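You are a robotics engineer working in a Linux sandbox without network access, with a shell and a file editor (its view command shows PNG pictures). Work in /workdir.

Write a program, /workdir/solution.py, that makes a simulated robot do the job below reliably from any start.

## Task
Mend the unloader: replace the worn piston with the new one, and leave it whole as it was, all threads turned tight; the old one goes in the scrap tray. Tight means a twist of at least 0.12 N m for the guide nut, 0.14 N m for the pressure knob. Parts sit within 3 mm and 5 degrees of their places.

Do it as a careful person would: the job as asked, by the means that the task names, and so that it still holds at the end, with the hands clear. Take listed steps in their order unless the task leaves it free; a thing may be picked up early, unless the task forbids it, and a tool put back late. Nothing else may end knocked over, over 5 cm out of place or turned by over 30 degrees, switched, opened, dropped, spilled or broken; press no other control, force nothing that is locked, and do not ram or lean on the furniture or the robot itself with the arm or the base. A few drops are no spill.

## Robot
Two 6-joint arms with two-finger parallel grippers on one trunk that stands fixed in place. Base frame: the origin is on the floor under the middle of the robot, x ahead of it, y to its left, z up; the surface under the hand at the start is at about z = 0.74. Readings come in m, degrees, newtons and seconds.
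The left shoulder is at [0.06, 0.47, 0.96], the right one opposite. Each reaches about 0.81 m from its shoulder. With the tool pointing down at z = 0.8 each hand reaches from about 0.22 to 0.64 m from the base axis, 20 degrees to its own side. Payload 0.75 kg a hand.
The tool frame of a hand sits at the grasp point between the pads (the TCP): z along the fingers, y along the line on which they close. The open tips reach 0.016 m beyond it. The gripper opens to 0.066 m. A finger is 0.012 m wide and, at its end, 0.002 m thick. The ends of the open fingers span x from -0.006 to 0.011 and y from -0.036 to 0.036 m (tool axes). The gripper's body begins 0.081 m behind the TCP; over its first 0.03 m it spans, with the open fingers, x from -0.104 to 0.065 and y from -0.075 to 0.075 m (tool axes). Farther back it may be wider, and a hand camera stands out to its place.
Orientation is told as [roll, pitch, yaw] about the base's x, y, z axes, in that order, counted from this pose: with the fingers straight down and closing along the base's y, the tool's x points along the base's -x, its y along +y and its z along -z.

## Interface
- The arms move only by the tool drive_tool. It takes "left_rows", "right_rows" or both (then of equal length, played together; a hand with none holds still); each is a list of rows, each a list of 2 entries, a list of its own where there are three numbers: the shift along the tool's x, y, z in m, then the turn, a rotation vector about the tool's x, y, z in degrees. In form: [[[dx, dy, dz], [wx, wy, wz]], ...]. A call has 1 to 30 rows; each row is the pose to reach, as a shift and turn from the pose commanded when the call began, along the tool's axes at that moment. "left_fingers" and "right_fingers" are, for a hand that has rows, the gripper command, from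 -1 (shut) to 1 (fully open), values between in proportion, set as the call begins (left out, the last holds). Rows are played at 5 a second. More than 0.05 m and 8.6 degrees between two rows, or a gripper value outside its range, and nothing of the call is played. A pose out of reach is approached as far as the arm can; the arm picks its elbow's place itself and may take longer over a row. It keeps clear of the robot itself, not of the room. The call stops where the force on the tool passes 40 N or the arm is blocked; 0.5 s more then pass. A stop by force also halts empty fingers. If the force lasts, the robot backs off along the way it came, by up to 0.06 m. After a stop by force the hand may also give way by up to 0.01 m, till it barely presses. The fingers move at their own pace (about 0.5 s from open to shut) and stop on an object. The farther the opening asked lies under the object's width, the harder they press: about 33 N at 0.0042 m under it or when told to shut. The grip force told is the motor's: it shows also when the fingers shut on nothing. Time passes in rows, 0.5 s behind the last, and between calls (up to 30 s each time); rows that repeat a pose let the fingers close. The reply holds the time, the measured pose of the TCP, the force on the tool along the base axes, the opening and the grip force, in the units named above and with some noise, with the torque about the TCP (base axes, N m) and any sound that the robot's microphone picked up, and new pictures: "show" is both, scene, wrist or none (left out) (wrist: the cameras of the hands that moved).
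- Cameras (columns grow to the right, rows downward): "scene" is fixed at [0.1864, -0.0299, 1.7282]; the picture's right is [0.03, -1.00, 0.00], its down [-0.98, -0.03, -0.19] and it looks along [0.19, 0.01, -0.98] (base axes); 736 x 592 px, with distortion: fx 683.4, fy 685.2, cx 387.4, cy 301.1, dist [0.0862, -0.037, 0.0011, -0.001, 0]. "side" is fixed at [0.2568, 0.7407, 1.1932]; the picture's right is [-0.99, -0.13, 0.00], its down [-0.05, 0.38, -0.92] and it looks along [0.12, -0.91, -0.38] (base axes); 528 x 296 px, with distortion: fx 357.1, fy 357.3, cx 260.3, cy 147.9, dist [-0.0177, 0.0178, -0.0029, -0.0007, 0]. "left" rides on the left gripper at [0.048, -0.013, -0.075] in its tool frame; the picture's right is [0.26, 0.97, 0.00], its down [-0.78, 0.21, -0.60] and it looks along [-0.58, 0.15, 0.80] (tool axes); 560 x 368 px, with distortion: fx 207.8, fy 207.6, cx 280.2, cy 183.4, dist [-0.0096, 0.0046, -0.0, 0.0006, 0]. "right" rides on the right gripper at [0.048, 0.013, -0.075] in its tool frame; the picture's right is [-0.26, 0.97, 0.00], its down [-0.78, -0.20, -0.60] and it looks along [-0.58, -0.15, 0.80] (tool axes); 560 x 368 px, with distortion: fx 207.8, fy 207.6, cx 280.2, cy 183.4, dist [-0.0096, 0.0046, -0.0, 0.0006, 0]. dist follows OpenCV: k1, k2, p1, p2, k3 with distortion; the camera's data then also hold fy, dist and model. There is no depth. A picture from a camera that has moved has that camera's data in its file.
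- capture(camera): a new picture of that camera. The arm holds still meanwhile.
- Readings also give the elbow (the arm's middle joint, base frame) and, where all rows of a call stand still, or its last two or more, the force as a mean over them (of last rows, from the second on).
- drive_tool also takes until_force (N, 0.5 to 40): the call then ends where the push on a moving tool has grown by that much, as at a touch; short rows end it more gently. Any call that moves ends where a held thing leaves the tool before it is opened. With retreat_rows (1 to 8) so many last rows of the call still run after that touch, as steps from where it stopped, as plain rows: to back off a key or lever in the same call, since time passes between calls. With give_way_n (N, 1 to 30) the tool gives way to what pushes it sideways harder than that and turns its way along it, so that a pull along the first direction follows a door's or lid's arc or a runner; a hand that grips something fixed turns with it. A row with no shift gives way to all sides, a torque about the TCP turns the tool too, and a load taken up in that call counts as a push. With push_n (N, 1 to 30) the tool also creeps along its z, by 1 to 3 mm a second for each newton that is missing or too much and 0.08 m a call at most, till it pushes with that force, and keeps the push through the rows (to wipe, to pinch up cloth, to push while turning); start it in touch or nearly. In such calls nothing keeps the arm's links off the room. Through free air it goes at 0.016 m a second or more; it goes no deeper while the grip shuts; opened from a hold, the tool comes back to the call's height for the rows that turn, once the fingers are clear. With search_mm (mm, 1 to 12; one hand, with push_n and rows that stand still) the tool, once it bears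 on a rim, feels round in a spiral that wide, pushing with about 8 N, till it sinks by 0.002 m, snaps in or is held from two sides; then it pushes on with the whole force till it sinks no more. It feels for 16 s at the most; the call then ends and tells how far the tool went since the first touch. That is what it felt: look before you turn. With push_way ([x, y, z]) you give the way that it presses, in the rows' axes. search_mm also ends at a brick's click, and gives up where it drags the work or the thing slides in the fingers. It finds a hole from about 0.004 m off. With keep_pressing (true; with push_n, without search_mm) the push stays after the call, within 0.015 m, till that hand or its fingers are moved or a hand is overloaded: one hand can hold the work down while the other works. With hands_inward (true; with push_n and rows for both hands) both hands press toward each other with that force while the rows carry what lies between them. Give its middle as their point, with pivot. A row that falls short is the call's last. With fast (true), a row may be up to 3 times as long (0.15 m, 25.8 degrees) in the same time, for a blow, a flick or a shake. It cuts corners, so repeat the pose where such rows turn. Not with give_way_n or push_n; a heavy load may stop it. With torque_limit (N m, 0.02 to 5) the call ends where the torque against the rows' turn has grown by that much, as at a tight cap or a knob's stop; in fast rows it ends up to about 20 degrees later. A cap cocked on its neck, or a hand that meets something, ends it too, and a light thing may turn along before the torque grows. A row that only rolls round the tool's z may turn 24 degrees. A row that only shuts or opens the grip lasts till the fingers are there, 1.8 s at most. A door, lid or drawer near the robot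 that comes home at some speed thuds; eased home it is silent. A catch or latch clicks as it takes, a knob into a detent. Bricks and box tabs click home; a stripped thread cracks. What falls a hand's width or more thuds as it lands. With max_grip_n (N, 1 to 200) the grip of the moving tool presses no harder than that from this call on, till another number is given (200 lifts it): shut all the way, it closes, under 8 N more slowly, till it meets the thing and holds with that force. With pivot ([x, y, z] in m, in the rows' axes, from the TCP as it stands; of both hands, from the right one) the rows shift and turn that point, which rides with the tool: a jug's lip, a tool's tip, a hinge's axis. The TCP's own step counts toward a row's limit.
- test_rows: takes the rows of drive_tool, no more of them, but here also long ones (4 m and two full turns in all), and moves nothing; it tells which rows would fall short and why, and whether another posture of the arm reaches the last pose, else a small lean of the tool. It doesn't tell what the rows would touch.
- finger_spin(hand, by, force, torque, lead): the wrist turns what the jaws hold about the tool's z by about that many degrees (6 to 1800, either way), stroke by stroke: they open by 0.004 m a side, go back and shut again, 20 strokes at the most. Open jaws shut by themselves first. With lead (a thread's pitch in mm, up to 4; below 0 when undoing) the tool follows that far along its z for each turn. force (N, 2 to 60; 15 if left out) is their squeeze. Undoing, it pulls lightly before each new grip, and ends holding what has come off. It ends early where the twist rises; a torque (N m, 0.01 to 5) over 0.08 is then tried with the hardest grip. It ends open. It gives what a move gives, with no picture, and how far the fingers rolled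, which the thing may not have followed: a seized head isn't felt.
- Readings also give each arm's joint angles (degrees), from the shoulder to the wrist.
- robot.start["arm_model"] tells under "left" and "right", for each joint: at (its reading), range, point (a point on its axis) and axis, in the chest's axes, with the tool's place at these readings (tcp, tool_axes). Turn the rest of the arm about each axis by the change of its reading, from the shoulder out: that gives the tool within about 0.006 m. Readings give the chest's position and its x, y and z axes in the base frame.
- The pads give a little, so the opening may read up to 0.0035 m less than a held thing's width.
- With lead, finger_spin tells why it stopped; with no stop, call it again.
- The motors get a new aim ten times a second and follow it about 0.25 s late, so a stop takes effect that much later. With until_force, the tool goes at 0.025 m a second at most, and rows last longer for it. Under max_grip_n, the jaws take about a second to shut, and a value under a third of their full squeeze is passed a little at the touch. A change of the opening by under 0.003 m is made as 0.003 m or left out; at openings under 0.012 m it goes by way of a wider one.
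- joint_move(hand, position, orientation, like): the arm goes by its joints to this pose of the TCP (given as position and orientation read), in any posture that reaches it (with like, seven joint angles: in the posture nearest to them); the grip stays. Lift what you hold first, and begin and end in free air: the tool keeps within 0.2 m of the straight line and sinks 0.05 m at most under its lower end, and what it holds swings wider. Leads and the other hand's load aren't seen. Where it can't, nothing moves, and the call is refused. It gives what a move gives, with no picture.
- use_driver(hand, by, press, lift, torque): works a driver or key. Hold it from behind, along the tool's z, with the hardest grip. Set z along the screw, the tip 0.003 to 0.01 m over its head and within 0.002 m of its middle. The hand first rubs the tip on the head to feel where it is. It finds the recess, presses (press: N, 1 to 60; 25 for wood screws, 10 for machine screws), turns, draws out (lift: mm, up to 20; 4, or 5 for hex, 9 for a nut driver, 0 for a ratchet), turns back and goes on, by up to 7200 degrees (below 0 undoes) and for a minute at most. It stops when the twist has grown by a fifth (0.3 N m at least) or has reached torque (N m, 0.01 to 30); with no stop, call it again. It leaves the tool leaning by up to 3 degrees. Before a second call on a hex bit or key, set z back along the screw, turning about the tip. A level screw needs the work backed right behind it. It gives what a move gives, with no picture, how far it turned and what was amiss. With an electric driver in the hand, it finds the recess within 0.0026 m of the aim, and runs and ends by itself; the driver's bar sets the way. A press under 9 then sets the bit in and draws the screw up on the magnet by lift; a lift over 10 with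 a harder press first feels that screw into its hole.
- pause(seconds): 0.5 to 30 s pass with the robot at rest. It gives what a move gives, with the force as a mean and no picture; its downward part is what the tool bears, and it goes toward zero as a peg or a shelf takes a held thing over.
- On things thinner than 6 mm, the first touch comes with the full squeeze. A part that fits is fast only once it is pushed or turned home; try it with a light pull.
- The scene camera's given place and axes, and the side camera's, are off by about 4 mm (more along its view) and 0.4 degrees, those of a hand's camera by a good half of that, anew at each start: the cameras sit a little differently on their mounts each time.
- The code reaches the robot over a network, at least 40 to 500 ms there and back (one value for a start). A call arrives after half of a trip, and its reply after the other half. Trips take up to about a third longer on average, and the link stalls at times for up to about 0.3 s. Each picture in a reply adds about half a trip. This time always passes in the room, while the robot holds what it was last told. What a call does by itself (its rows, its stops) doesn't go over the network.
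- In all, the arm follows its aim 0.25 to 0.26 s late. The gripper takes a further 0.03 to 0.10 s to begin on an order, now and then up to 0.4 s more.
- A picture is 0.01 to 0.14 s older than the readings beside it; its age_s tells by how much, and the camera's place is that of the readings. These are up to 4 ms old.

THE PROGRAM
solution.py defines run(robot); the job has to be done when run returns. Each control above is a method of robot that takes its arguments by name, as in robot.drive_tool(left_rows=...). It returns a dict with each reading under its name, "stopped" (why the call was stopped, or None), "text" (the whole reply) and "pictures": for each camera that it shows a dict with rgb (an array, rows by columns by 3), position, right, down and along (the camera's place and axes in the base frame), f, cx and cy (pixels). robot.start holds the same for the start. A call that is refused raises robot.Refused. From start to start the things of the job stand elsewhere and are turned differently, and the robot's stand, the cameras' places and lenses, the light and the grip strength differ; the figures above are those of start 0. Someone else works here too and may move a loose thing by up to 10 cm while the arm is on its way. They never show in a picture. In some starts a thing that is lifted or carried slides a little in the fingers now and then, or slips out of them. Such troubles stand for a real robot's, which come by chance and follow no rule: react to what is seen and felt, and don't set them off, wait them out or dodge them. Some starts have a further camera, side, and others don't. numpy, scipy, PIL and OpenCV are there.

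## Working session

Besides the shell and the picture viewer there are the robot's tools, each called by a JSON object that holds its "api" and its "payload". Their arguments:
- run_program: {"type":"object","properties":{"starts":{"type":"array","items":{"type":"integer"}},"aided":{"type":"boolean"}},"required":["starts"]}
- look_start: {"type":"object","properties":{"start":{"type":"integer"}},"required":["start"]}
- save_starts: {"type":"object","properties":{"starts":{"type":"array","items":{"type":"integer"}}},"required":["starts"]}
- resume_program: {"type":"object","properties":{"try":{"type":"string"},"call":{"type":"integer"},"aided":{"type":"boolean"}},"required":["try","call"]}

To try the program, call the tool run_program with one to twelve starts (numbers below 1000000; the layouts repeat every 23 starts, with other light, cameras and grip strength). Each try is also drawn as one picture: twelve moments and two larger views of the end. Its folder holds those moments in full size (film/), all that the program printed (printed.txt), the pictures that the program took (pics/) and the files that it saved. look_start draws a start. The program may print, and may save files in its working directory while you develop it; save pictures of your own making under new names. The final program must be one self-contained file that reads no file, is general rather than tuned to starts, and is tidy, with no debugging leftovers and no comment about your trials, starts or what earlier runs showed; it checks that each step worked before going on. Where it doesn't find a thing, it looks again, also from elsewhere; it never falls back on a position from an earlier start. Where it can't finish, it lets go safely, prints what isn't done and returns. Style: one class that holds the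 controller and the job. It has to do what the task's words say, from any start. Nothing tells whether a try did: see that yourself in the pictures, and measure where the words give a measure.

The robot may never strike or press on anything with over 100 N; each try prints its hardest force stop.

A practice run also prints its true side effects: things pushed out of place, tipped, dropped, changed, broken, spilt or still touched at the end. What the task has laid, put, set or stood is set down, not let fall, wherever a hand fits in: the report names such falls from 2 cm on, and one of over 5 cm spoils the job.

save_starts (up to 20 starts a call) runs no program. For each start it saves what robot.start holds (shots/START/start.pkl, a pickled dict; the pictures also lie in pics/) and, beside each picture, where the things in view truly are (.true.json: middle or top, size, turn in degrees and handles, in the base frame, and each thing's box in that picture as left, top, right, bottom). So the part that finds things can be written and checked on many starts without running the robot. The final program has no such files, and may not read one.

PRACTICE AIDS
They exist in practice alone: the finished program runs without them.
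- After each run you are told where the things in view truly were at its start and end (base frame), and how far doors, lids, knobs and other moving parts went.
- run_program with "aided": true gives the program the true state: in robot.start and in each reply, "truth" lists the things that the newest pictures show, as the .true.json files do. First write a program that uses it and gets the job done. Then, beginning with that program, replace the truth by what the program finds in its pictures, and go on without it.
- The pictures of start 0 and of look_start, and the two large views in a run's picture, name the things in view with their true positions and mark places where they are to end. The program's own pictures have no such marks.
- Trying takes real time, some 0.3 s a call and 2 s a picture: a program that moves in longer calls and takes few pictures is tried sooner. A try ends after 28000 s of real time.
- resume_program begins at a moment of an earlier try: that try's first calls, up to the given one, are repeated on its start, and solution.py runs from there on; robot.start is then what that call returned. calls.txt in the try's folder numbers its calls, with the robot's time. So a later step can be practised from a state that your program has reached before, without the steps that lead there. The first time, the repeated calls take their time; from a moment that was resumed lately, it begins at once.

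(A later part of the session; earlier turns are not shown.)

View /workdir/runs/018_start46/film.png

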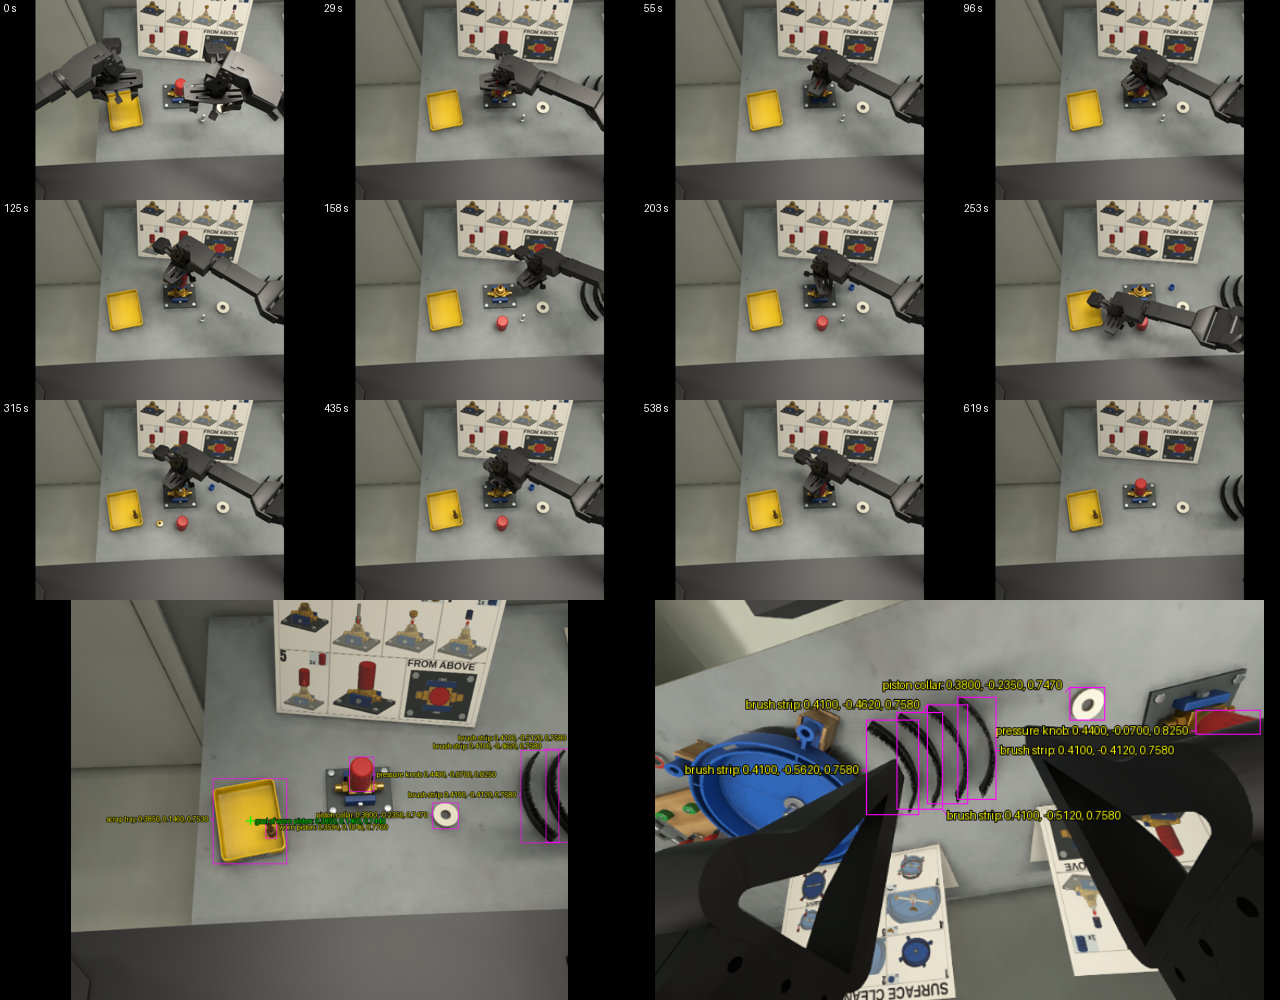

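```bash
cd /workdir && ls && wc -l main.py trial.py && sed -n 1,420p main.py
```

```text
__pycache__
core.py
dev.py
kin.py
main.py
pics
runs
shots
solution.py
start0
t1.py
t10.py
t11.py
t12.py
t13.py
t2.py
t3.py
t4.py
t5.py
t6.py
t7.py
t8.py
t9.py
tools.py
trial.py
trk.py
v
views.pkl
views2.pkl
 1151 main.py
   87 trial.py
 1238 total
"""Mends the unloader: strips it, scraps the worn piston, fits the new one and builds it up again."""
from types import SimpleNamespace as Record

import cv2
import numpy as np
from scipy.ndimage import gaussian_filter1d, map_coordinates
from scipy.spatial import ConvexHull
from scipy.spatial.transform import Rotation

inv, norm = np.linalg.inv, np.linalg.norm
MM, DEG = 0.001, np.pi / 180
HANDS = ("left", "right")
TABLE = 0.74
UP = np.array([0.0, 0.0, 1.0])
DOWN = np.diag([-1.0, 1.0, -1.0])


# ---------------------------------------------------------------- poses (4 x 4 matrices)

def spin(vector):
    return cv2.Rodrigues(np.asarray(vector, float))[0]


def frame(place=(0, 0, 0), axes=np.eye(3)):
    pose = np.eye(4)
    pose[:3, :3], pose[:3, 3] = axes, place
    return pose


def nudge(x):
    return frame(x[:3], spin(x[3:6]))


def upright(place, yaw=0.0):
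    return frame(place, spin(UP * yaw))


def pointing(place, yaw, lean=0.0):
    """A tool pose with the fingers down, their tips leaning towards the heading yaw."""
    return frame(place, spin(UP * yaw) @ spin([0, -lean, 0]) @ DOWN)


def heading(pose):
    return np.arctan2(-pose[0, 1], pose[1, 1])


def carry(pose, points):
    return np.asarray(points) @ pose[:3, :3].T + pose[:3, 3]


def gap(goal, pose):
    """The shift and the turn, along the base's axes, that lead from pose to goal."""
    turn = Rotation.from_matrix(goal[:3, :3] @ pose[:3, :3].T).as_rotvec()
    return np.r_[goal[:3, 3] - pose[:3, 3], turn]


def shifted(pose, step):
    return frame(pose[:3, 3] + step[:3], pose[:3, :3] if len(step) == 3 else spin(step[3:]) @ pose[:3, :3])


def at_height(pose, z):
    return shifted(pose, UP * (z - pose[2, 3]))


def squared(axes):
    u, _, v = np.linalg.svd(np.array(axes, float).T)
    return u @ v


def wrapped(angle, period=2 * np.pi):
    return (angle + period / 2) % period - period / 2


def line(start, goal, pace):
    """Poses from start to goal, a row each, with a half step at either end."""
    way = gap(goal, start)
    count = max(norm(way[:3]) / pace, norm(way[3:]) / (7 * DEG))
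    if count <= 1:
        return [goal]
    count = int(np.ceil(count))
    return [shifted(start, way * part / count) for part in np.r_[0.5, np.ones(count - 1), 0.5].cumsum()]


# ---------------------------------------------------------------- shapes (lists of convex solids, sizes in mm)

def solid(corners, tone, edged=True):
    """A convex body. Its tone names the picture channel in which its outline is sought."""
    corners = np.asarray(corners, float)
    hull = ConvexHull(corners)
    planes, face = np.unique(np.round(hull.equations, 7) + 0.0, axis=0, return_inverse=True)
    edges = [(tri[k - 1], tri[k - 2], face[i], face[near[k]])
             for i, (tri, near) in enumerate(zip(hull.simplices, hull.neighbors))
             for k in range(3) if near[k] > i and face[i] != face[near[k]]]
    return Record(corners=corners, planes=planes, edges=np.array(edges), tone=tone, edged=edged)


def block(xs, ys, zs, tone, edged=True):
    return solid([[x * MM, y * MM, z * MM] for x in xs for y in ys for z in zs], tone, edged)


def lathe(profile, tone, edged=True, sides=24, pose=np.eye(4)):
    a = np.arange(sides) * 2 * np.pi / sides
    rings = [np.c_[r * np.cos(a), r * np.sin(a), np.full(sides, z)] for r, z in profile]
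    return solid(carry(pose, np.concatenate(rings) * MM), tone, edged)


def placed(solids, pose, edged=True):
    out = []
    for s in solids:
        normals = s.planes[:, :3] @ pose[:3, :3].T
        planes = np.c_[normals, s.planes[:, 3] - normals @ pose[:3, 3]]
        out.append(Record(corners=carry(pose, s.corners), planes=planes, edges=s.edges, tone=s.tone,
                          edged=s.edged and edged))
    return out


def finger_solids(opening, tone, margin=0.0, length=20):
    """The two fingers in the tool frame, from their tips to length behind the TCP."""
    out = []
    for side in (1, -1):
        rings = []
        for z in (16.3 + margin, -length):
            t = (16.3 - z) / 36.3
            xs = (8.7 + 7.3 * t + margin, -1.1 - 12.7 * t - margin)
            ys = (3.4 * t - margin, 1.8 + 15.7 * t + margin)
            rings += [[x * MM, side * (opening / 2 + y * MM) - 0.5 * MM, z * MM] for x in xs for y in ys]
        out.append(solid(rings, tone, margin == 0))
    return out


def hand_points(opening):
    """Points on the underside of the fingers, the gripper's body and the camera, in the tool frame."""
    fingers = [[x, side * (opening / 2 / MM + y), 16 - t] for t in range(0, 97, 12) for side in (1, -1)
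               for x in np.linspace(-1 - 0.35 * t, 9 + 0.2 * t, 3) for y in np.linspace(0, 2 + 0.43 * t, 3)]
    body = [[x, y, -81] for x in np.linspace(-104, 65, 13) for y in np.linspace(-75, 75, 11)]
    camera = [[x, y, -66] for x in (35, 50, 65) for y in range(-30, 31, 15)]
    return np.array(fingers + body + camera) * MM


PORTS = frame((0, 0, 26 * MM), spin([np.pi / 2, 0, 0]))
VALVE = [block((-52, 52), (-65, 65), (0, 8), "dark"),
         block((19.5, 32.8), (-29.8, 29.8), (8, 33.7), "blue"),
         block((-32.8, -19.5), (-29.8, 29.8), (8, 33.7), "blue"),
         block((-19.4, 19.4), (-22.2, 22.2), (8, 39.3), "brass"),
         lathe([(12.4, -33.3), (12.4, 33.3)], "brass", True, 6, PORTS),
         lathe([(7.5, -47.4), (7.5, 47.4)], "brass", True, 16, PORTS),
         lathe([(20, 30), (20, 51)], "brass", False),
         lathe([(15, 50), (15, 66)], "brass", False),
         block((-39, 39), (-8, 8), (13, 29), "light", False)]
VALVE += [lathe([(7.2, 8), (7.2, 13.9)], "light", True, 12, frame((x * MM, y * MM, 0)))
          for x in (-40.8, 40.8) for y in (-53.8, 53.8)]
TRAY = [block((-60, 60), (-75, 75), (0, 26), "brass")]
TRAY_FLOOR = 4 * MM
KNOB = [lathe([(19.9, 0), (19.9, 26)], "red", sides=32),
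        lathe([(20.6, 26), (20.6, 61.7), (16.3, 66)], "red", sides=32)]
SPRING = [lathe([(9.5, 0), (10.4, 1.5), (10.4, 30.5), (9.5, 32)], "blue")]
NUT = [lathe([(8.5, 0), (8.5, 4)], "brass"), lathe([(13.8, 4), (13.8, 15.5), (12, 17)], "brass", sides=6)]
NEW_PISTON = [lathe([(8.2, 0), (8.2, 17.4)], "steel", False), lathe([(8.7, 3.8), (8.7, 14.2)], "green"),
              lathe([(8.4, 17.5), (5, 20.5)], "light"), lathe([(5, 20.5), (5, 62.8), (4, 64)], "steel")]
WORN_PISTON = [lathe([(8.5, 0), (8.5, 17.5), (5, 20.5)], "rust"), lathe([(5, 20.5), (5, 62.8), (4, 64)], "rust")]


def make_part(name, shape, tone, width, pad, seat, loose=None, run=0, squeeze=200, flats=False):
    """width: opening when held; pad: height of the grip over the foot; seat, loose: height of the foot over
    the table when fitted, and when lying on its thread; run: degrees of thread."""
    corners = np.concatenate([s.corners for s in shape])
    return Record(name=name, shape=shape, tone=tone, width=width * MM, pad=pad * MM, seat=seat * MM,
                  loose=(loose or seat) * MM, run=run * DEG, squeeze=squeeze, flats=flats,
                  radius=norm(corners[:, :2], axis=1).max(), height=corners[:, 2].max(),
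                  place="valve", pose=None, hold=None, lean=0.0, seen=False, missed=[])


# ---------------------------------------------------------------- pictures

EDGE_BIAS = {"dark": -0.45, "blue": -0.5, "brass": -0.1, "red": 0.1, "light": -1.05}


def make_view(picture):
    """A picture with its camera, balanced to the grey of the table and split into tones."""
    rgb = picture["rgb"].astype(np.float32)
    light = rgb.mean(2)
    plain = (light > 50) & (light < 240) & (np.ptp(rgb, axis=2) < 0.3 * light)
    if not plain.any():
        plain = light > 0
    colour = rgb / np.median(rgb[plain] / light[plain][:, None], 0) / np.median(light[plain])
    r, g, b = np.moveaxis(colour, 2, 0)
    grey = colour.mean(2)
    tones = {"dark": -grey, "tip": -grey, "light": grey, "steel": grey, "blue": 2 * (b - r), "brass": 1.5 * (g - b),
             "red": 1.5 * (r - 2 * g + b).clip(0), "green": 4 * np.minimum(g - r, g - b).clip(0) / (grey + 0.3),
             "rust": (r - b) / (grey + 0.2) - 0.5 * grey}
    lens = np.array([[picture["f"], 0, picture["cx"]], [0, picture.get("fy", picture["f"]), picture["cy"]], [0, 0, 1]])
    pose = frame(picture["position"], squared([picture["right"], picture["down"], picture["along"]]))
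    return Record(pose=pose, lens=lens, dist=np.array(picture.get("dist", [0] * 5), float), rgb=picture["rgb"],
                  colour=colour, tones=tones, cover=[])


def project(view, points):
    """Pixels of points that are given in the camera's frame."""
    x, y = (points[:, :2] / np.maximum(points[:, 2:], 1e-4)).T
    k1, k2, p1, p2, k3 = view.dist
    q = x * x + y * y
    held = np.minimum(q, (np.hypot(*view.rgb.shape[:2]) * 0.6 / view.lens[0, 0]) ** 2)
    s = 1 + held * (k1 + held * (k2 + held * k3))
    bent = np.c_[x * s + 2 * p1 * x * y + p2 * (q + 2 * x * x), y * s + p1 * (q + 2 * y * y) + 2 * p2 * x * y]
    return bent * np.diag(view.lens)[:2] + view.lens[:2, 2]


def rays(view, pixels):
    flat = cv2.undistortPoints(np.asarray(pixels, float).reshape(-1, 1, 2), view.lens, view.dist)[:, 0]
    return np.c_[flat, np.ones(len(flat))]


def sighted(view, points, z):
    """Where the lines of sight through points meet the level z."""
    eye = view.pose[:3, 3]
    return eye + (points - eye) * ((z - eye[2]) / np.minimum(points[..., 2:] - eye[2], -1e-3))


def first_hit(solids, ways):
    nearest, which = np.full(len(ways), np.inf), np.full(len(ways), -1)
    for i, s in enumerate(solids):
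        slope = ways @ s.planes[:, :3].T
        slope[np.abs(slope) < 1e-12] = 1e-12
        reach = -s.planes[:, 3] / slope
        enter, leave = np.where(slope < 0, reach, 0).max(1), np.where(slope > 0, reach, np.inf).min(1)
        hit = (enter < leave) & (enter < nearest)
        nearest[hit], which[hit] = enter[hit], i
    return which


def outline(view, solids, spacing=2.0):
    """Points on the visible outlines of solids (camera frame), with their pixels and outward normals."""
    parts = [np.zeros((0, 8))]
    for i, s in enumerate(solids):
        if not s.edged or s.corners[:, 2].min() < 0.005:
            continue
        front = s.planes[:, 3] > 0
        rim = s.edges[front[s.edges[:, 2]] != front[s.edges[:, 3]]]
        a, b = s.corners[rim[:, 0]], s.corners[rim[:, 1]]
        length = norm(project(view, a) - project(view, b), axis=1).clip(1e-6, 900)
        reach = np.cumsum(length)
        stops = np.arange(spacing / 2, length.sum(), spacing)
        k = np.searchsorted(reach, stops).clip(0, len(reach) - 1)
        points = b[k] + (a[k] - b[k]) * ((reach[k] - stops) / length[k])[:, None]
        pixels = project(view, points)
        normal = (project(view, points + 1e-3 * (b[k] - a[k])) - pixels)[:, ::-1] * [1, -1]
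        normal /= norm(normal, axis=1)[:, None] + 1e-15
        normal *= np.sign(np.sum(normal * (pixels - project(view, s.corners.mean(0)[None])), 1))[:, None]
        parts.append(np.c_[np.full(len(k), i), points, pixels, normal])
    found = np.concatenate(parts)
    found = found[((found[:, 4:6] > 3) & (found[:, 4:6] < np.array(view.rgb.shape[1::-1]) - 4)).all(1)]
    tones = np.array([s.tone for s in solids] + ["table"])
    own = tones[found[:, 0].astype(int)]
    if len(found):
        inside, outside = (first_hit(solids, rays(view, found[:, 4:6] + d * found[:, 6:8])) for d in (-1.5, 2.0))
        clear = ((inside == found[:, 0]) & (tones[outside] != own) & (tones[outside] != "finger")
                 & ((own != "dark") | (outside < 0)))
        found, own = found[clear], own[clear]
    return Record(points=found[:, 1:4], pixels=found[:, 4:6], normals=found[:, 6:8], tones=own)


def seek_edges(view, rim, reach):
    """For each outline point: how far along its normal the picture's edge lies, and how sure that is."""
    steps = np.arange(-reach - 2, reach + 2.01, 0.5)
    track = rim.pixels[:, None] + steps[None, :, None] * rim.normals[:, None]
    profile = np.zeros(track.shape[:2])
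    for tone in set(rim.tones):
        own = rim.tones == tone
        profile[own] = map_coordinates(view.tones[tone], [track[own][..., 1], track[own][..., 0]], order=1,
                                       mode="nearest")
    fall = -2 * gaussian_filter1d(profile, 1.4, axis=1, order=1, mode="nearest")
    fall = np.where((rim.tones == "steel")[:, None], np.abs(fall), fall)
    inner = fall[:, 4:-4]
    peak = (inner >= fall[:, 3:-5]) & (inner >= fall[:, 5:-3])
    merit = (np.minimum(inner, 0.08) + 0.2 * inner) * np.exp(-0.5 * (steps[4:-4] / reach) ** 2)
    k = np.where(peak, merit, -1).argmax(1) + 4
    row = np.arange(len(k))
    a, b, c = fall[row, k - 1], fall[row, k], fall[row, k + 1]
    offset = steps[k] + np.clip(0.25 * (a - c) / np.minimum(a - 2 * b + c, -1e-9), -0.5, 0.5)
    bias = np.array([EDGE_BIAS.get(tone, 0.0) for tone in rim.tones])
    return offset - bias, peak[row, k - 4] * np.clip((b - 0.015) / 0.05, 0, 1)


def fit(view, shape, pose, spread, reaches=(6, 4, 2.5, 2), start=np.zeros(6)):
    """Nudges pose, by about spread at the most, till the outline of shape lies on the picture's edges."""
    prior, x = np.diag(1 / np.square(spread)), np.array(start, float)
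    before = inv(view.pose) @ pose
    for reach in reaches:
        rim = outline(view, placed(shape, before @ nudge(x)) + view.cover)
        if len(rim.points) < 5:
            return Record(pose=pose, x=x, count=0, share=0.0, information=prior)
        offset, trust = seek_edges(view, rim, reach)
        points = carry(inv(before @ nudge(x)), rim.points)

        def misses(x):
            return np.sum((project(view, carry(before @ nudge(x), points)) - rim.pixels) * rim.normals, 1) - offset

        for _ in range(4):
            miss = misses(x)
            slope = np.stack([(misses(x + 1e-6 * e) - miss) / 1e-6 for e in np.eye(6)], 1)
            weight = trust / (1 + (3 * miss / reach) ** 2) ** 2
            information = slope.T @ (slope * weight[:, None]) + prior
            x = x - np.linalg.solve(information, slope.T @ (weight * miss) + prior @ x)
    good = (np.abs(misses(x)) < 1) & (trust > 0.3)
    return Record(pose=pose @ nudge(x), x=x, count=int(good.sum()), share=good.mean(), information=information,
                  points=points, good=good)


def best_guesses(view, shape, poses, motions, count):
    """The most promising of the poses that the motions (camera frame) make of the given ones."""
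    height, width = view.rgb.shape[:2]
    slopes, scores = {}, np.zeros((len(poses), len(motions)))
    for score, pose in zip(scores, poses):
        rim = outline(view, placed(shape, inv(view.pose) @ pose) + view.cover, 3.0)
        for tone in set(rim.tones):
            if tone not in slopes:
                slopes[tone] = np.gradient(cv2.GaussianBlur(view.tones[tone], (0, 0), 1.8))
            own, (down, across) = rim.tones == tone, slopes[tone]
            points = np.einsum("kij,nj->kni", motions[:, :3, :3], rim.points[own]) + motions[:, None, :3, 3]
            u, v = project(view, points.reshape(-1, 3)).round().astype(int).T.reshape(2, len(motions), -1)
            x, y = u.clip(0, width - 1), v.clip(0, height - 1)
            fall = -(across[y, x] * rim.normals[own, 0] + down[y, x] * rim.normals[own, 1])
            fall /= np.hypot(across[y, x], down[y, x]) + 0.02
            score += (fall * (fall if tone == "steel" else np.abs(fall)) * (x == u) * (y == v)).sum(1)
    where = project(view, motions[:, :3, :3] @ carry(inv(view.pose), poses[0][:3, 3]) + motions[:, :3, 3])
    best = []
    for _ in range(count):
        i, k = np.unravel_index(scores.argmax(), scores.shape)
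        best.append(view.pose @ motions[k] @ inv(view.pose) @ poses[i])
        scores[i, norm(where - where[k], axis=1) < 5] = -np.inf
    return best


def match(view, shape, pose, span, turns=(0,)):
    """Finds shape, which rests as at pose, within span of there and turned by about one of turns."""
    grid = np.linspace(-span, span, 25)
    slides = np.array([frame(view.pose[:3, :3].T @ [a, b, 0]) for a in grid for b in grid])
    poses = [shifted(pose, np.r_[0, 0, 0, UP * turn]) for turn in turns]
    spread = [0.01, 0.01, 1e-5, 1e-5, 1e-5, 0.2 if len(turns) > 1 else 1e-5]
    fits = []
    for guess in best_guesses(view, shape, poses, slides, 3):
        level = upright(guess[:3, 3])
        found = fit(view, placed(shape, inv(level) @ guess), level, spread)
        found.pose = found.pose @ inv(level) @ guess
        fits.append(found)
    return max(fits, key=lambda f: f.count)


# ---------------------------------------------------------------- maps of the table

CELL, CORNER, CELLS = 2 * MM, np.array([0.1, -0.6]), (350, 600)
GRID = np.dstack([np.indices(CELLS).transpose(1, 2, 0) * CELL + CORNER, np.full(CELLS, TABLE)])


def cells(points):
    return np.round((np.asarray(points)[..., :2] - CORNER) / CELL).astype(np.int32)


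def read_map(chart, points):
    row, column = np.moveaxis(cells(points).clip(0, np.array(CELLS) - 1), -1, 0)
    return chart[row, column]


def disc(radius):
    size = 2 * round(radius / CELL) + 1
    return cv2.getStructuringElement(cv2.MORPH_ELLIPSE, (size, size))


def grown(mask, radius):
    return cv2.dilate(mask.astype(np.uint8), disc(radius)) > 0


def depth(mask):
    """How far each cell lies inside of mask."""
    return cv2.distanceTransform(mask.astype(np.uint8), cv2.DIST_L2, 5) * CELL


def distances(point):
    return norm(GRID[..., :2] - point[:2], axis=2)


def overhead(view, image, height=0.0):
    """image as a map of what lies at that height over the table."""
    pixels = project(view, carry(inv(view.pose), (GRID + UP * height).reshape(-1, 3)))
    return cv2.remap(image, pixels.reshape(*CELLS, 2).astype(np.float32), None, cv2.INTER_LINEAR)


def relief(solids):
    heights = np.zeros(CELLS, np.float32)
    for s in sorted(solids, key=lambda s: s.corners[:, 2].max()):
        cv2.fillConvexPoly(heights, cv2.convexHull(cells(s.corners)[:, ::-1].copy()), s.corners[:, 2].max() - TABLE)
    return heights


def hidden(view, solids):
    """The cells that solids hide from view."""
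    mask = np.zeros(CELLS, np.uint8)
    for s in solids:
        cv2.fillConvexPoly(mask, cv2.convexHull(cells(sighted(view, s.corners, TABLE))[:, ::-1].copy()), 1)
    return mask > 0


def regions(mask, least=0.0):
    """The connected parts of mask that cover at least that area, largest first."""
    count, labels, stats, _ = cv2.connectedComponentsWithStats(mask.astype(np.uint8), connectivity=4)
    areas = stats[:, cv2.CC_STAT_AREA] * CELL ** 2
    return [labels == k for k in sorted(range(1, count), key=lambda k: -areas[k]) if areas[k] >= least]


def bare_table(view, valve):
    """The plain surface that surrounds the valve."""
    colour = np.log(overhead(view, cv2.GaussianBlur(view.colour, (0, 0), 0.8)) + 0.15)
    edges = cv2.morphologyEx(colour, cv2.MORPH_GRADIENT, disc(CELL)).max(2) > 0.1
    edges = cv2.morphologyEx(edges.astype(np.uint8), cv2.MORPH_CLOSE, disc(2 * CELL)) > 0
    around = np.abs(distances(valve[:3, 3]) - 0.11) < 0.03
    return max(regions(~edges, 0.003) or [~edges], key=lambda region: (region & around).sum())


def find_valve(view):
    """Tries the whole unloader on each red patch; the leaflet's drawings of it don't fit."""
```

```bash
cd /workdir && cat trial.py && cat t13.py && cat tools.py
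```

```text
"""dev wrapper: logs, truth, state saving"""
import sys, pickle, time, functools, traceback, os
import numpy as np, cv2
import main
from main import *
np.set_printoptions(precision=1,suppress=True,linewidth=220)
class Proxy:
    def __init__(s,robot,dev): s.r=robot; s.d=dev; s.start=robot.start; s.Refused=robot.Refused
    def __getattr__(s,name):
        f=getattr(s.r,name)
        def g(**k):
            try: r=f(**k)
            finally: s.d.n+=1
            if r.get('truth'): s.d.truth=r['truth']
            extra=[l for l in r['text'].split('\n') if l.strip() and not l.startswith(('left_','right_','time','chest','taken','left joints','right joints'))]
            if extra: s.d.log('   >>',name,' | '.join(extra)[:230])
            return r
        return g
class Dev(Mender):
    def __init__(s,robot):
        s.f=open('dev.txt','w',buffering=1); s.n=0; s.t0=time.time(); s.truth=robot.start.get('truth') or []; s.level=0; s.nv=0
        super().__init__(Proxy(robot,s))
    def log(s,*a): print(f'[{s.n} {s.now["time"]:.0f}s]'+' '*s.level,*a,file=s.f)
    def rel(s,p): return (np.array(p)-(s.valve[:3,3] if s.valve is not None else 0))*1000
    def where(s):
        T=s.pose(); h=s.hand
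        return 'tcp %s tilt %s yaw %.0f j6 %.0f el %.0f open %.1f/%.0fN Fz %.0f Mz %.2f'%(s.rel(T[:3,3]),np.degrees(T[:2,2]),np.degrees(heading(T)),s.now[h+'_joint angles'][6],s.now[h+'_joint angles'][3],s.opening()*1000,s.now[h+'_grip_force'],s.now[h+'_wrist_force'][2],s.twist())
    def true(s,name):
        for t in s.truth:
            if 'centre' in t and name.split()[-1] in t['name'] and (name.split()[0] in t['name'] or 'piston' not in name) and 'collar' not in t['name']:
                return '%s yaw %s tilt %s z %s'%((np.array(t['centre'][:2])-s.v0)*1000,t['yaw'],t['tilt'],(np.array(t['foot_top_z'])-TABLE)*1000)
    def prepare(s):
        super().prepare()
    def survey(s):
        super().survey()
        if not hasattr(s,'v0'):
            k=[t for t in s.truth if t['name']=='pressure knob']; s.v0=np.array(k[0]['centre'][:2]) if k else s.valve[:2,3]
        s.log('survey valve',s.valve[:2,3]*1000,'%.1f'%np.degrees(heading(s.valve)),'tray',s.rel(s.tray[:3,3]),'true',s.true('scrap tray'),[(p.name,s.true(p.name)) for p in s.parts if s.true(p.name)])
    def look(s,camera=None):
        v=super().look(camera); s.nv+=1; s.last=v
        d={k:x for k,x in vars(v).items() if k not in('tones','colour')}
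        pickle.dump(dict(view=d,valve=s.valve,tray=s.tray,hand=s.hand,opening=s.opening(),truth=s.truth,parts=[(p.name,p.place,p.pose,p.hold) for p in s.parts]),open(f'view_{s.n:03d}.pkl','wb'))
        return v
    def save(s,name):
        d={k:v for k,v in s.__dict__.items() if k not in('robot','f','now','t0','last')}
        pickle.dump(d,open(f'state_{s.n:03d}_{name}.pkl','wb'))
    def load(s,path):
        s.__dict__.update(pickle.load(open(path,'rb'))); s.level=0
        fresh=Mender(s.robot)
        for p,q in zip(s.parts,fresh.parts):
            for k,x in vars(q).items():
                if k not in ('place','pose','hold','lean','seen','missed') or not hasattr(p,k): setattr(p,k,x)
        for k,x in vars(fresh).items(): s.__dict__.setdefault(k,x)
def show(x):
    if isinstance(x,Record):
        if hasattr(x,'name'): return x.name
        if hasattr(x,'share'): return 'fit n%d %.2f x%s'%(x.count,x.share,x.x*[1e3,1e3,1e3,57.3,57.3,57.3])
    if isinstance(x,np.ndarray): return str(x[:3,3]*1000) if x.shape==(4,4) else str(x*1000)
    if isinstance(x,(float,np.floating)): return '%.4f'%x
    if isinstance(x,tuple): return '('+' '.join(show(y) for y in x)+')'
    return str(x)[:40]
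def traced(name,before=False,saving=False):
    f=getattr(Mender,name)
    def g(s,*a,**k):
        if saving and s.level<=saving-1: s.save(name+'_'+(a[0].name.replace(' ','') if a else ''))
        if before: s.log('>',name,*[show(x) for x in a],'real %.0f'%(time.time()-s.t0))
        s.level+=1; n0=s.n
        try: r=f(s,*a,**k)
        except Exception as e: s.level-=1; s.log('!!',name,repr(e),s.where()); raise
        s.level-=1
        part=a[0] if a and isinstance(a[0],Record) and hasattr(a[0],'name') else s.held
        extra=''
        if name in('locate','check_hold','search'):
            pose=s.pose()@part.hold if s.held else part.pose
            extra='est %s yaw %.0f tilt %.1f true %s'%(s.rel(pose[:3,3]),np.degrees(heading(pose)),np.degrees(np.arccos(min(1,pose[2,2]))),s.true(part.name))
        s.log(name,'(%d)'%(s.n-n0),'' if r is None else '= '+show(r),extra or s.where())
        return r
    setattr(Dev,name,g)
for n in ('take_off','fit_part','bring'): traced(n,True,1)
for n in ('inspect',): traced(n,True,1)
for n in ('plan','pick','put','sink','locate','check_hold','search','sight_valve','regrip','tighten','screw_on','unscrew','check_tray','settle','travel'): 
    if hasattr(Mender,n): traced(n)
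def run(robot):
    s=Dev(robot)
    try: s.mend()
    except Exception: s.log(traceback.format_exc()); raise
    s.log('end real %.0f'%(time.time()-s.t0))
from tools import grid,pickle,crop,glob,pic
from main import *
import main
np.set_printoptions(precision=1,suppress=True)
def redo(v):
    P=dict(rgb=v.rgb,f=v.lens[0,0],fy=v.lens[1,1],cx=v.lens[0,2],cy=v.lens[1,2],dist=v.dist,position=v.pose[:3,3],right=v.pose[:3,0],down=v.pose[:3,1],along=v.pose[:3,2])
    w=make_view(P); w.cover=v.cover; w.tool=v.tool; return w
def draw(view,f,half=45,z=4):
    im=cv2.resize(view.rgb[...,::-1],None,fx=z,fy=z,interpolation=cv2.INTER_CUBIC)
    P=project(view,carry(inv(view.pose)@f.pose,f.points))
    for p,ok in zip(P,f.good): cv2.circle(im,tuple(((p+.5)*z-.5).round().astype(int)),1,(0,255,0) if ok else (0,0,255),-1)
    u,w=(P.mean(0)*z).astype(int); return im[max(0,w-half*z):w+half*z,max(0,u-half*z):u+half*z]
if __name__=='__main__':
  ims=[]
  for s in (49,48,54):
    o=pickle.load(open(f'runs/017_start{s}/out.pkl','rb')); p=np.array(o['truth']['new piston']['centre']); p[2]=TABLE
    for v in o['piston']:
        v=redo(v); f=match(v,NEW_PISTON,upright(p+[.008,-.011,0]),.02); g=match(v,NEW_PISTON,upright(p+[.04,.04,0]),.02)
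        print(s,(f.pose[:3,3]-p)*1e3,f.count,'%.2f'%f.share,'false',g.count,'%.2f'%g.share); ims.append(draw(v,f))
  grid(ims,4,'v/a.jpg')
import numpy as np, cv2, json, pickle, glob, os
def load(p):
    return cv2.imread(p)
def crop(p, box, s, out, interp=cv2.INTER_CUBIC):
    im=cv2.imread(p) if isinstance(p,str) else p
    x0,y0,x1,y1=box
    c=im[max(0,y0):y1,max(0,x0):x1]
    c=cv2.resize(c,None,fx=s,fy=s,interpolation=interp)
    if out: cv2.imwrite(out,c)
    return c
def grid(ims, n, out, labels=None):
    h=max(i.shape[0] for i in ims); w=max(i.shape[1] for i in ims)
    rows=(len(ims)+n-1)//n
    G=np.zeros((rows*h,n*w,3),np.uint8)
    for k,i in enumerate(ims):
        r,c=divmod(k,n)
        G[r*h:r*h+i.shape[0],c*w:c*w+i.shape[1]]=i
        if labels: cv2.putText(G,str(labels[k]),(c*w+4,r*h+16),cv2.FONT_HERSHEY_SIMPLEX,0.55,(0,255,255),2)
    cv2.imwrite(out,G)
from scipy.spatial.transform import Rotation as Rot
np.set_printoptions(precision=4,suppress=True,linewidth=200)
R0=np.diag([-1.,1,-1])
class Cam:
    def __init__(s,p):
        s.p=np.array(p['position'],float); R=np.array([p['right'],p['down'],p['along']],float).T
        u,_,v=np.linalg.svd(R); s.R=u@v
        s.K=np.array([[p['f'],0,p['cx']],[0,p.get('fy',p['f']),p['cy']],[0,0,1.]]); s.d=np.array(p.get('dist',[0]*5),float)
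        s.rgb=p.get('rgb')
    def proj(s,X):
        X=(np.asarray(X,float).reshape(-1,3)-s.p)@s.R
        return cv2.projectPoints(X,np.zeros(3),np.zeros(3),s.K,s.d)[0][:,0]
    def ray(s,uv):
        n=cv2.undistortPoints(np.asarray(uv,float).reshape(-1,1,2),s.K,s.d)[:,0]
        return np.c_[n,np.ones(len(n))]@s.R.T
    def at(s,uv,z):
        r=s.ray(uv); return s.p+r*((z-s.p[2])/r[:,2])[:,None]
    def ortho(s,c,z,half,res=0.0004):
        g=np.arange(-half,half,res); Y,X=np.meshgrid(-g,-g)
        P=np.stack([X+c[0],Y+c[1],np.full_like(X,z)],-1)
        uv=s.proj(P).reshape(len(g),len(g),2).astype(np.float32)
        return cv2.remap(s.rgb,uv[...,0],uv[...,1],cv2.INTER_CUBIC)
def start(i): return pickle.load(open(f'/workdir/shots/{i}/start.pkl','rb'))
def truth(i):
    T={}
    for f in glob.glob(f'/workdir/shots/{i}/pics/*.true.json'):
        for t in json.load(open(f))['things']:
            if 'centre' in t: T[t['name']]=t
    return T
def pic(f):
    p=json.load(open(f[:-4]+'.json')); p['rgb']=cv2.imread(f)[...,::-1].copy(); return p
def plot(series,W=700,H=400,title=''):
    im=np.full((H,W,3),255,np.uint8)
    X=np.concatenate([np.asarray(s[0],float) for s in series]); Y=np.concatenate([np.asarray(s[1],float) for s in series])
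    x0,x1,y0,y1=X.min(),X.max()+1e-9,Y.min(),Y.max()+1e-9
    f=lambda x,y:(int(50+(x-x0)/(x1-x0)*(W-60)),int(H-25-(y-y0)/(y1-y0)*(H-45)))
    for t in np.linspace(0,1,6):
        y=y0+t*(y1-y0); cv2.line(im,f(x0,y),f(x1,y),(225,225,225)); cv2.putText(im,'%.2f'%y,(0,f(x0,y)[1]),0,.38,(0,0,0))
        x=x0+t*(x1-x0); cv2.line(im,f(x,y0),f(x,y1),(225,225,225)); cv2.putText(im,'%.2f'%x,(f(x,y0)[0]-15,H-8),0,.38,(0,0,0))
    cols=[(0,0,200),(200,0,0),(0,150,0),(0,140,255),(150,0,150),(100,100,0),(0,0,0)]
    for i,s in enumerate(series):
        P=[f(x,y) for x,y in zip(s[0],s[1])]
        if len(s)<3:
            for a,b in zip(P,P[1:]): cv2.line(im,a,b,cols[i%7],1,cv2.LINE_AA)
        for p in P: cv2.circle(im,p,2,cols[i%7],-1)
    cv2.putText(im,title,(60,14),0,.5,(0,0,0)); return im
def section(view,base,zr=(30,115),half=30,res=0.125):
    import core
    c=view.pose[:3,3]-base; u=np.array([-c[1],c[0],0]); u/=np.linalg.norm(u)
    a=np.arange(-half,half,res); z=np.arange(zr[1],zr[0],-res); A,Z=np.meshgrid(a,z)
    P=base+(A[...,None]*u+Z[...,None]*np.array([0,0,1]))*1e-3
    uv=core.project(view,core.carry(np.linalg.inv(view.pose),P.reshape(-1,3))).reshape(*A.shape,2).astype(np.float32)
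    im=cv2.remap(np.ascontiguousarray(view.rgb[...,::-1]),uv[...,0],uv[...,1],cv2.INTER_CUBIC)
    for zz in range(int(np.ceil(zr[0]/5)*5),zr[1],5):
        y=int((zr[1]-zz)/res); cv2.line(im,(0,y),(25,y),(0,255,255)); cv2.putText(im,str(zz),(27,y+4),0,.4,(0,255,255))
        for aa in range(-25,26,5): cv2.circle(im,(int((aa+half)/res),y),1,(255,255,0) if aa else (0,0,255),-1)
    return im
```

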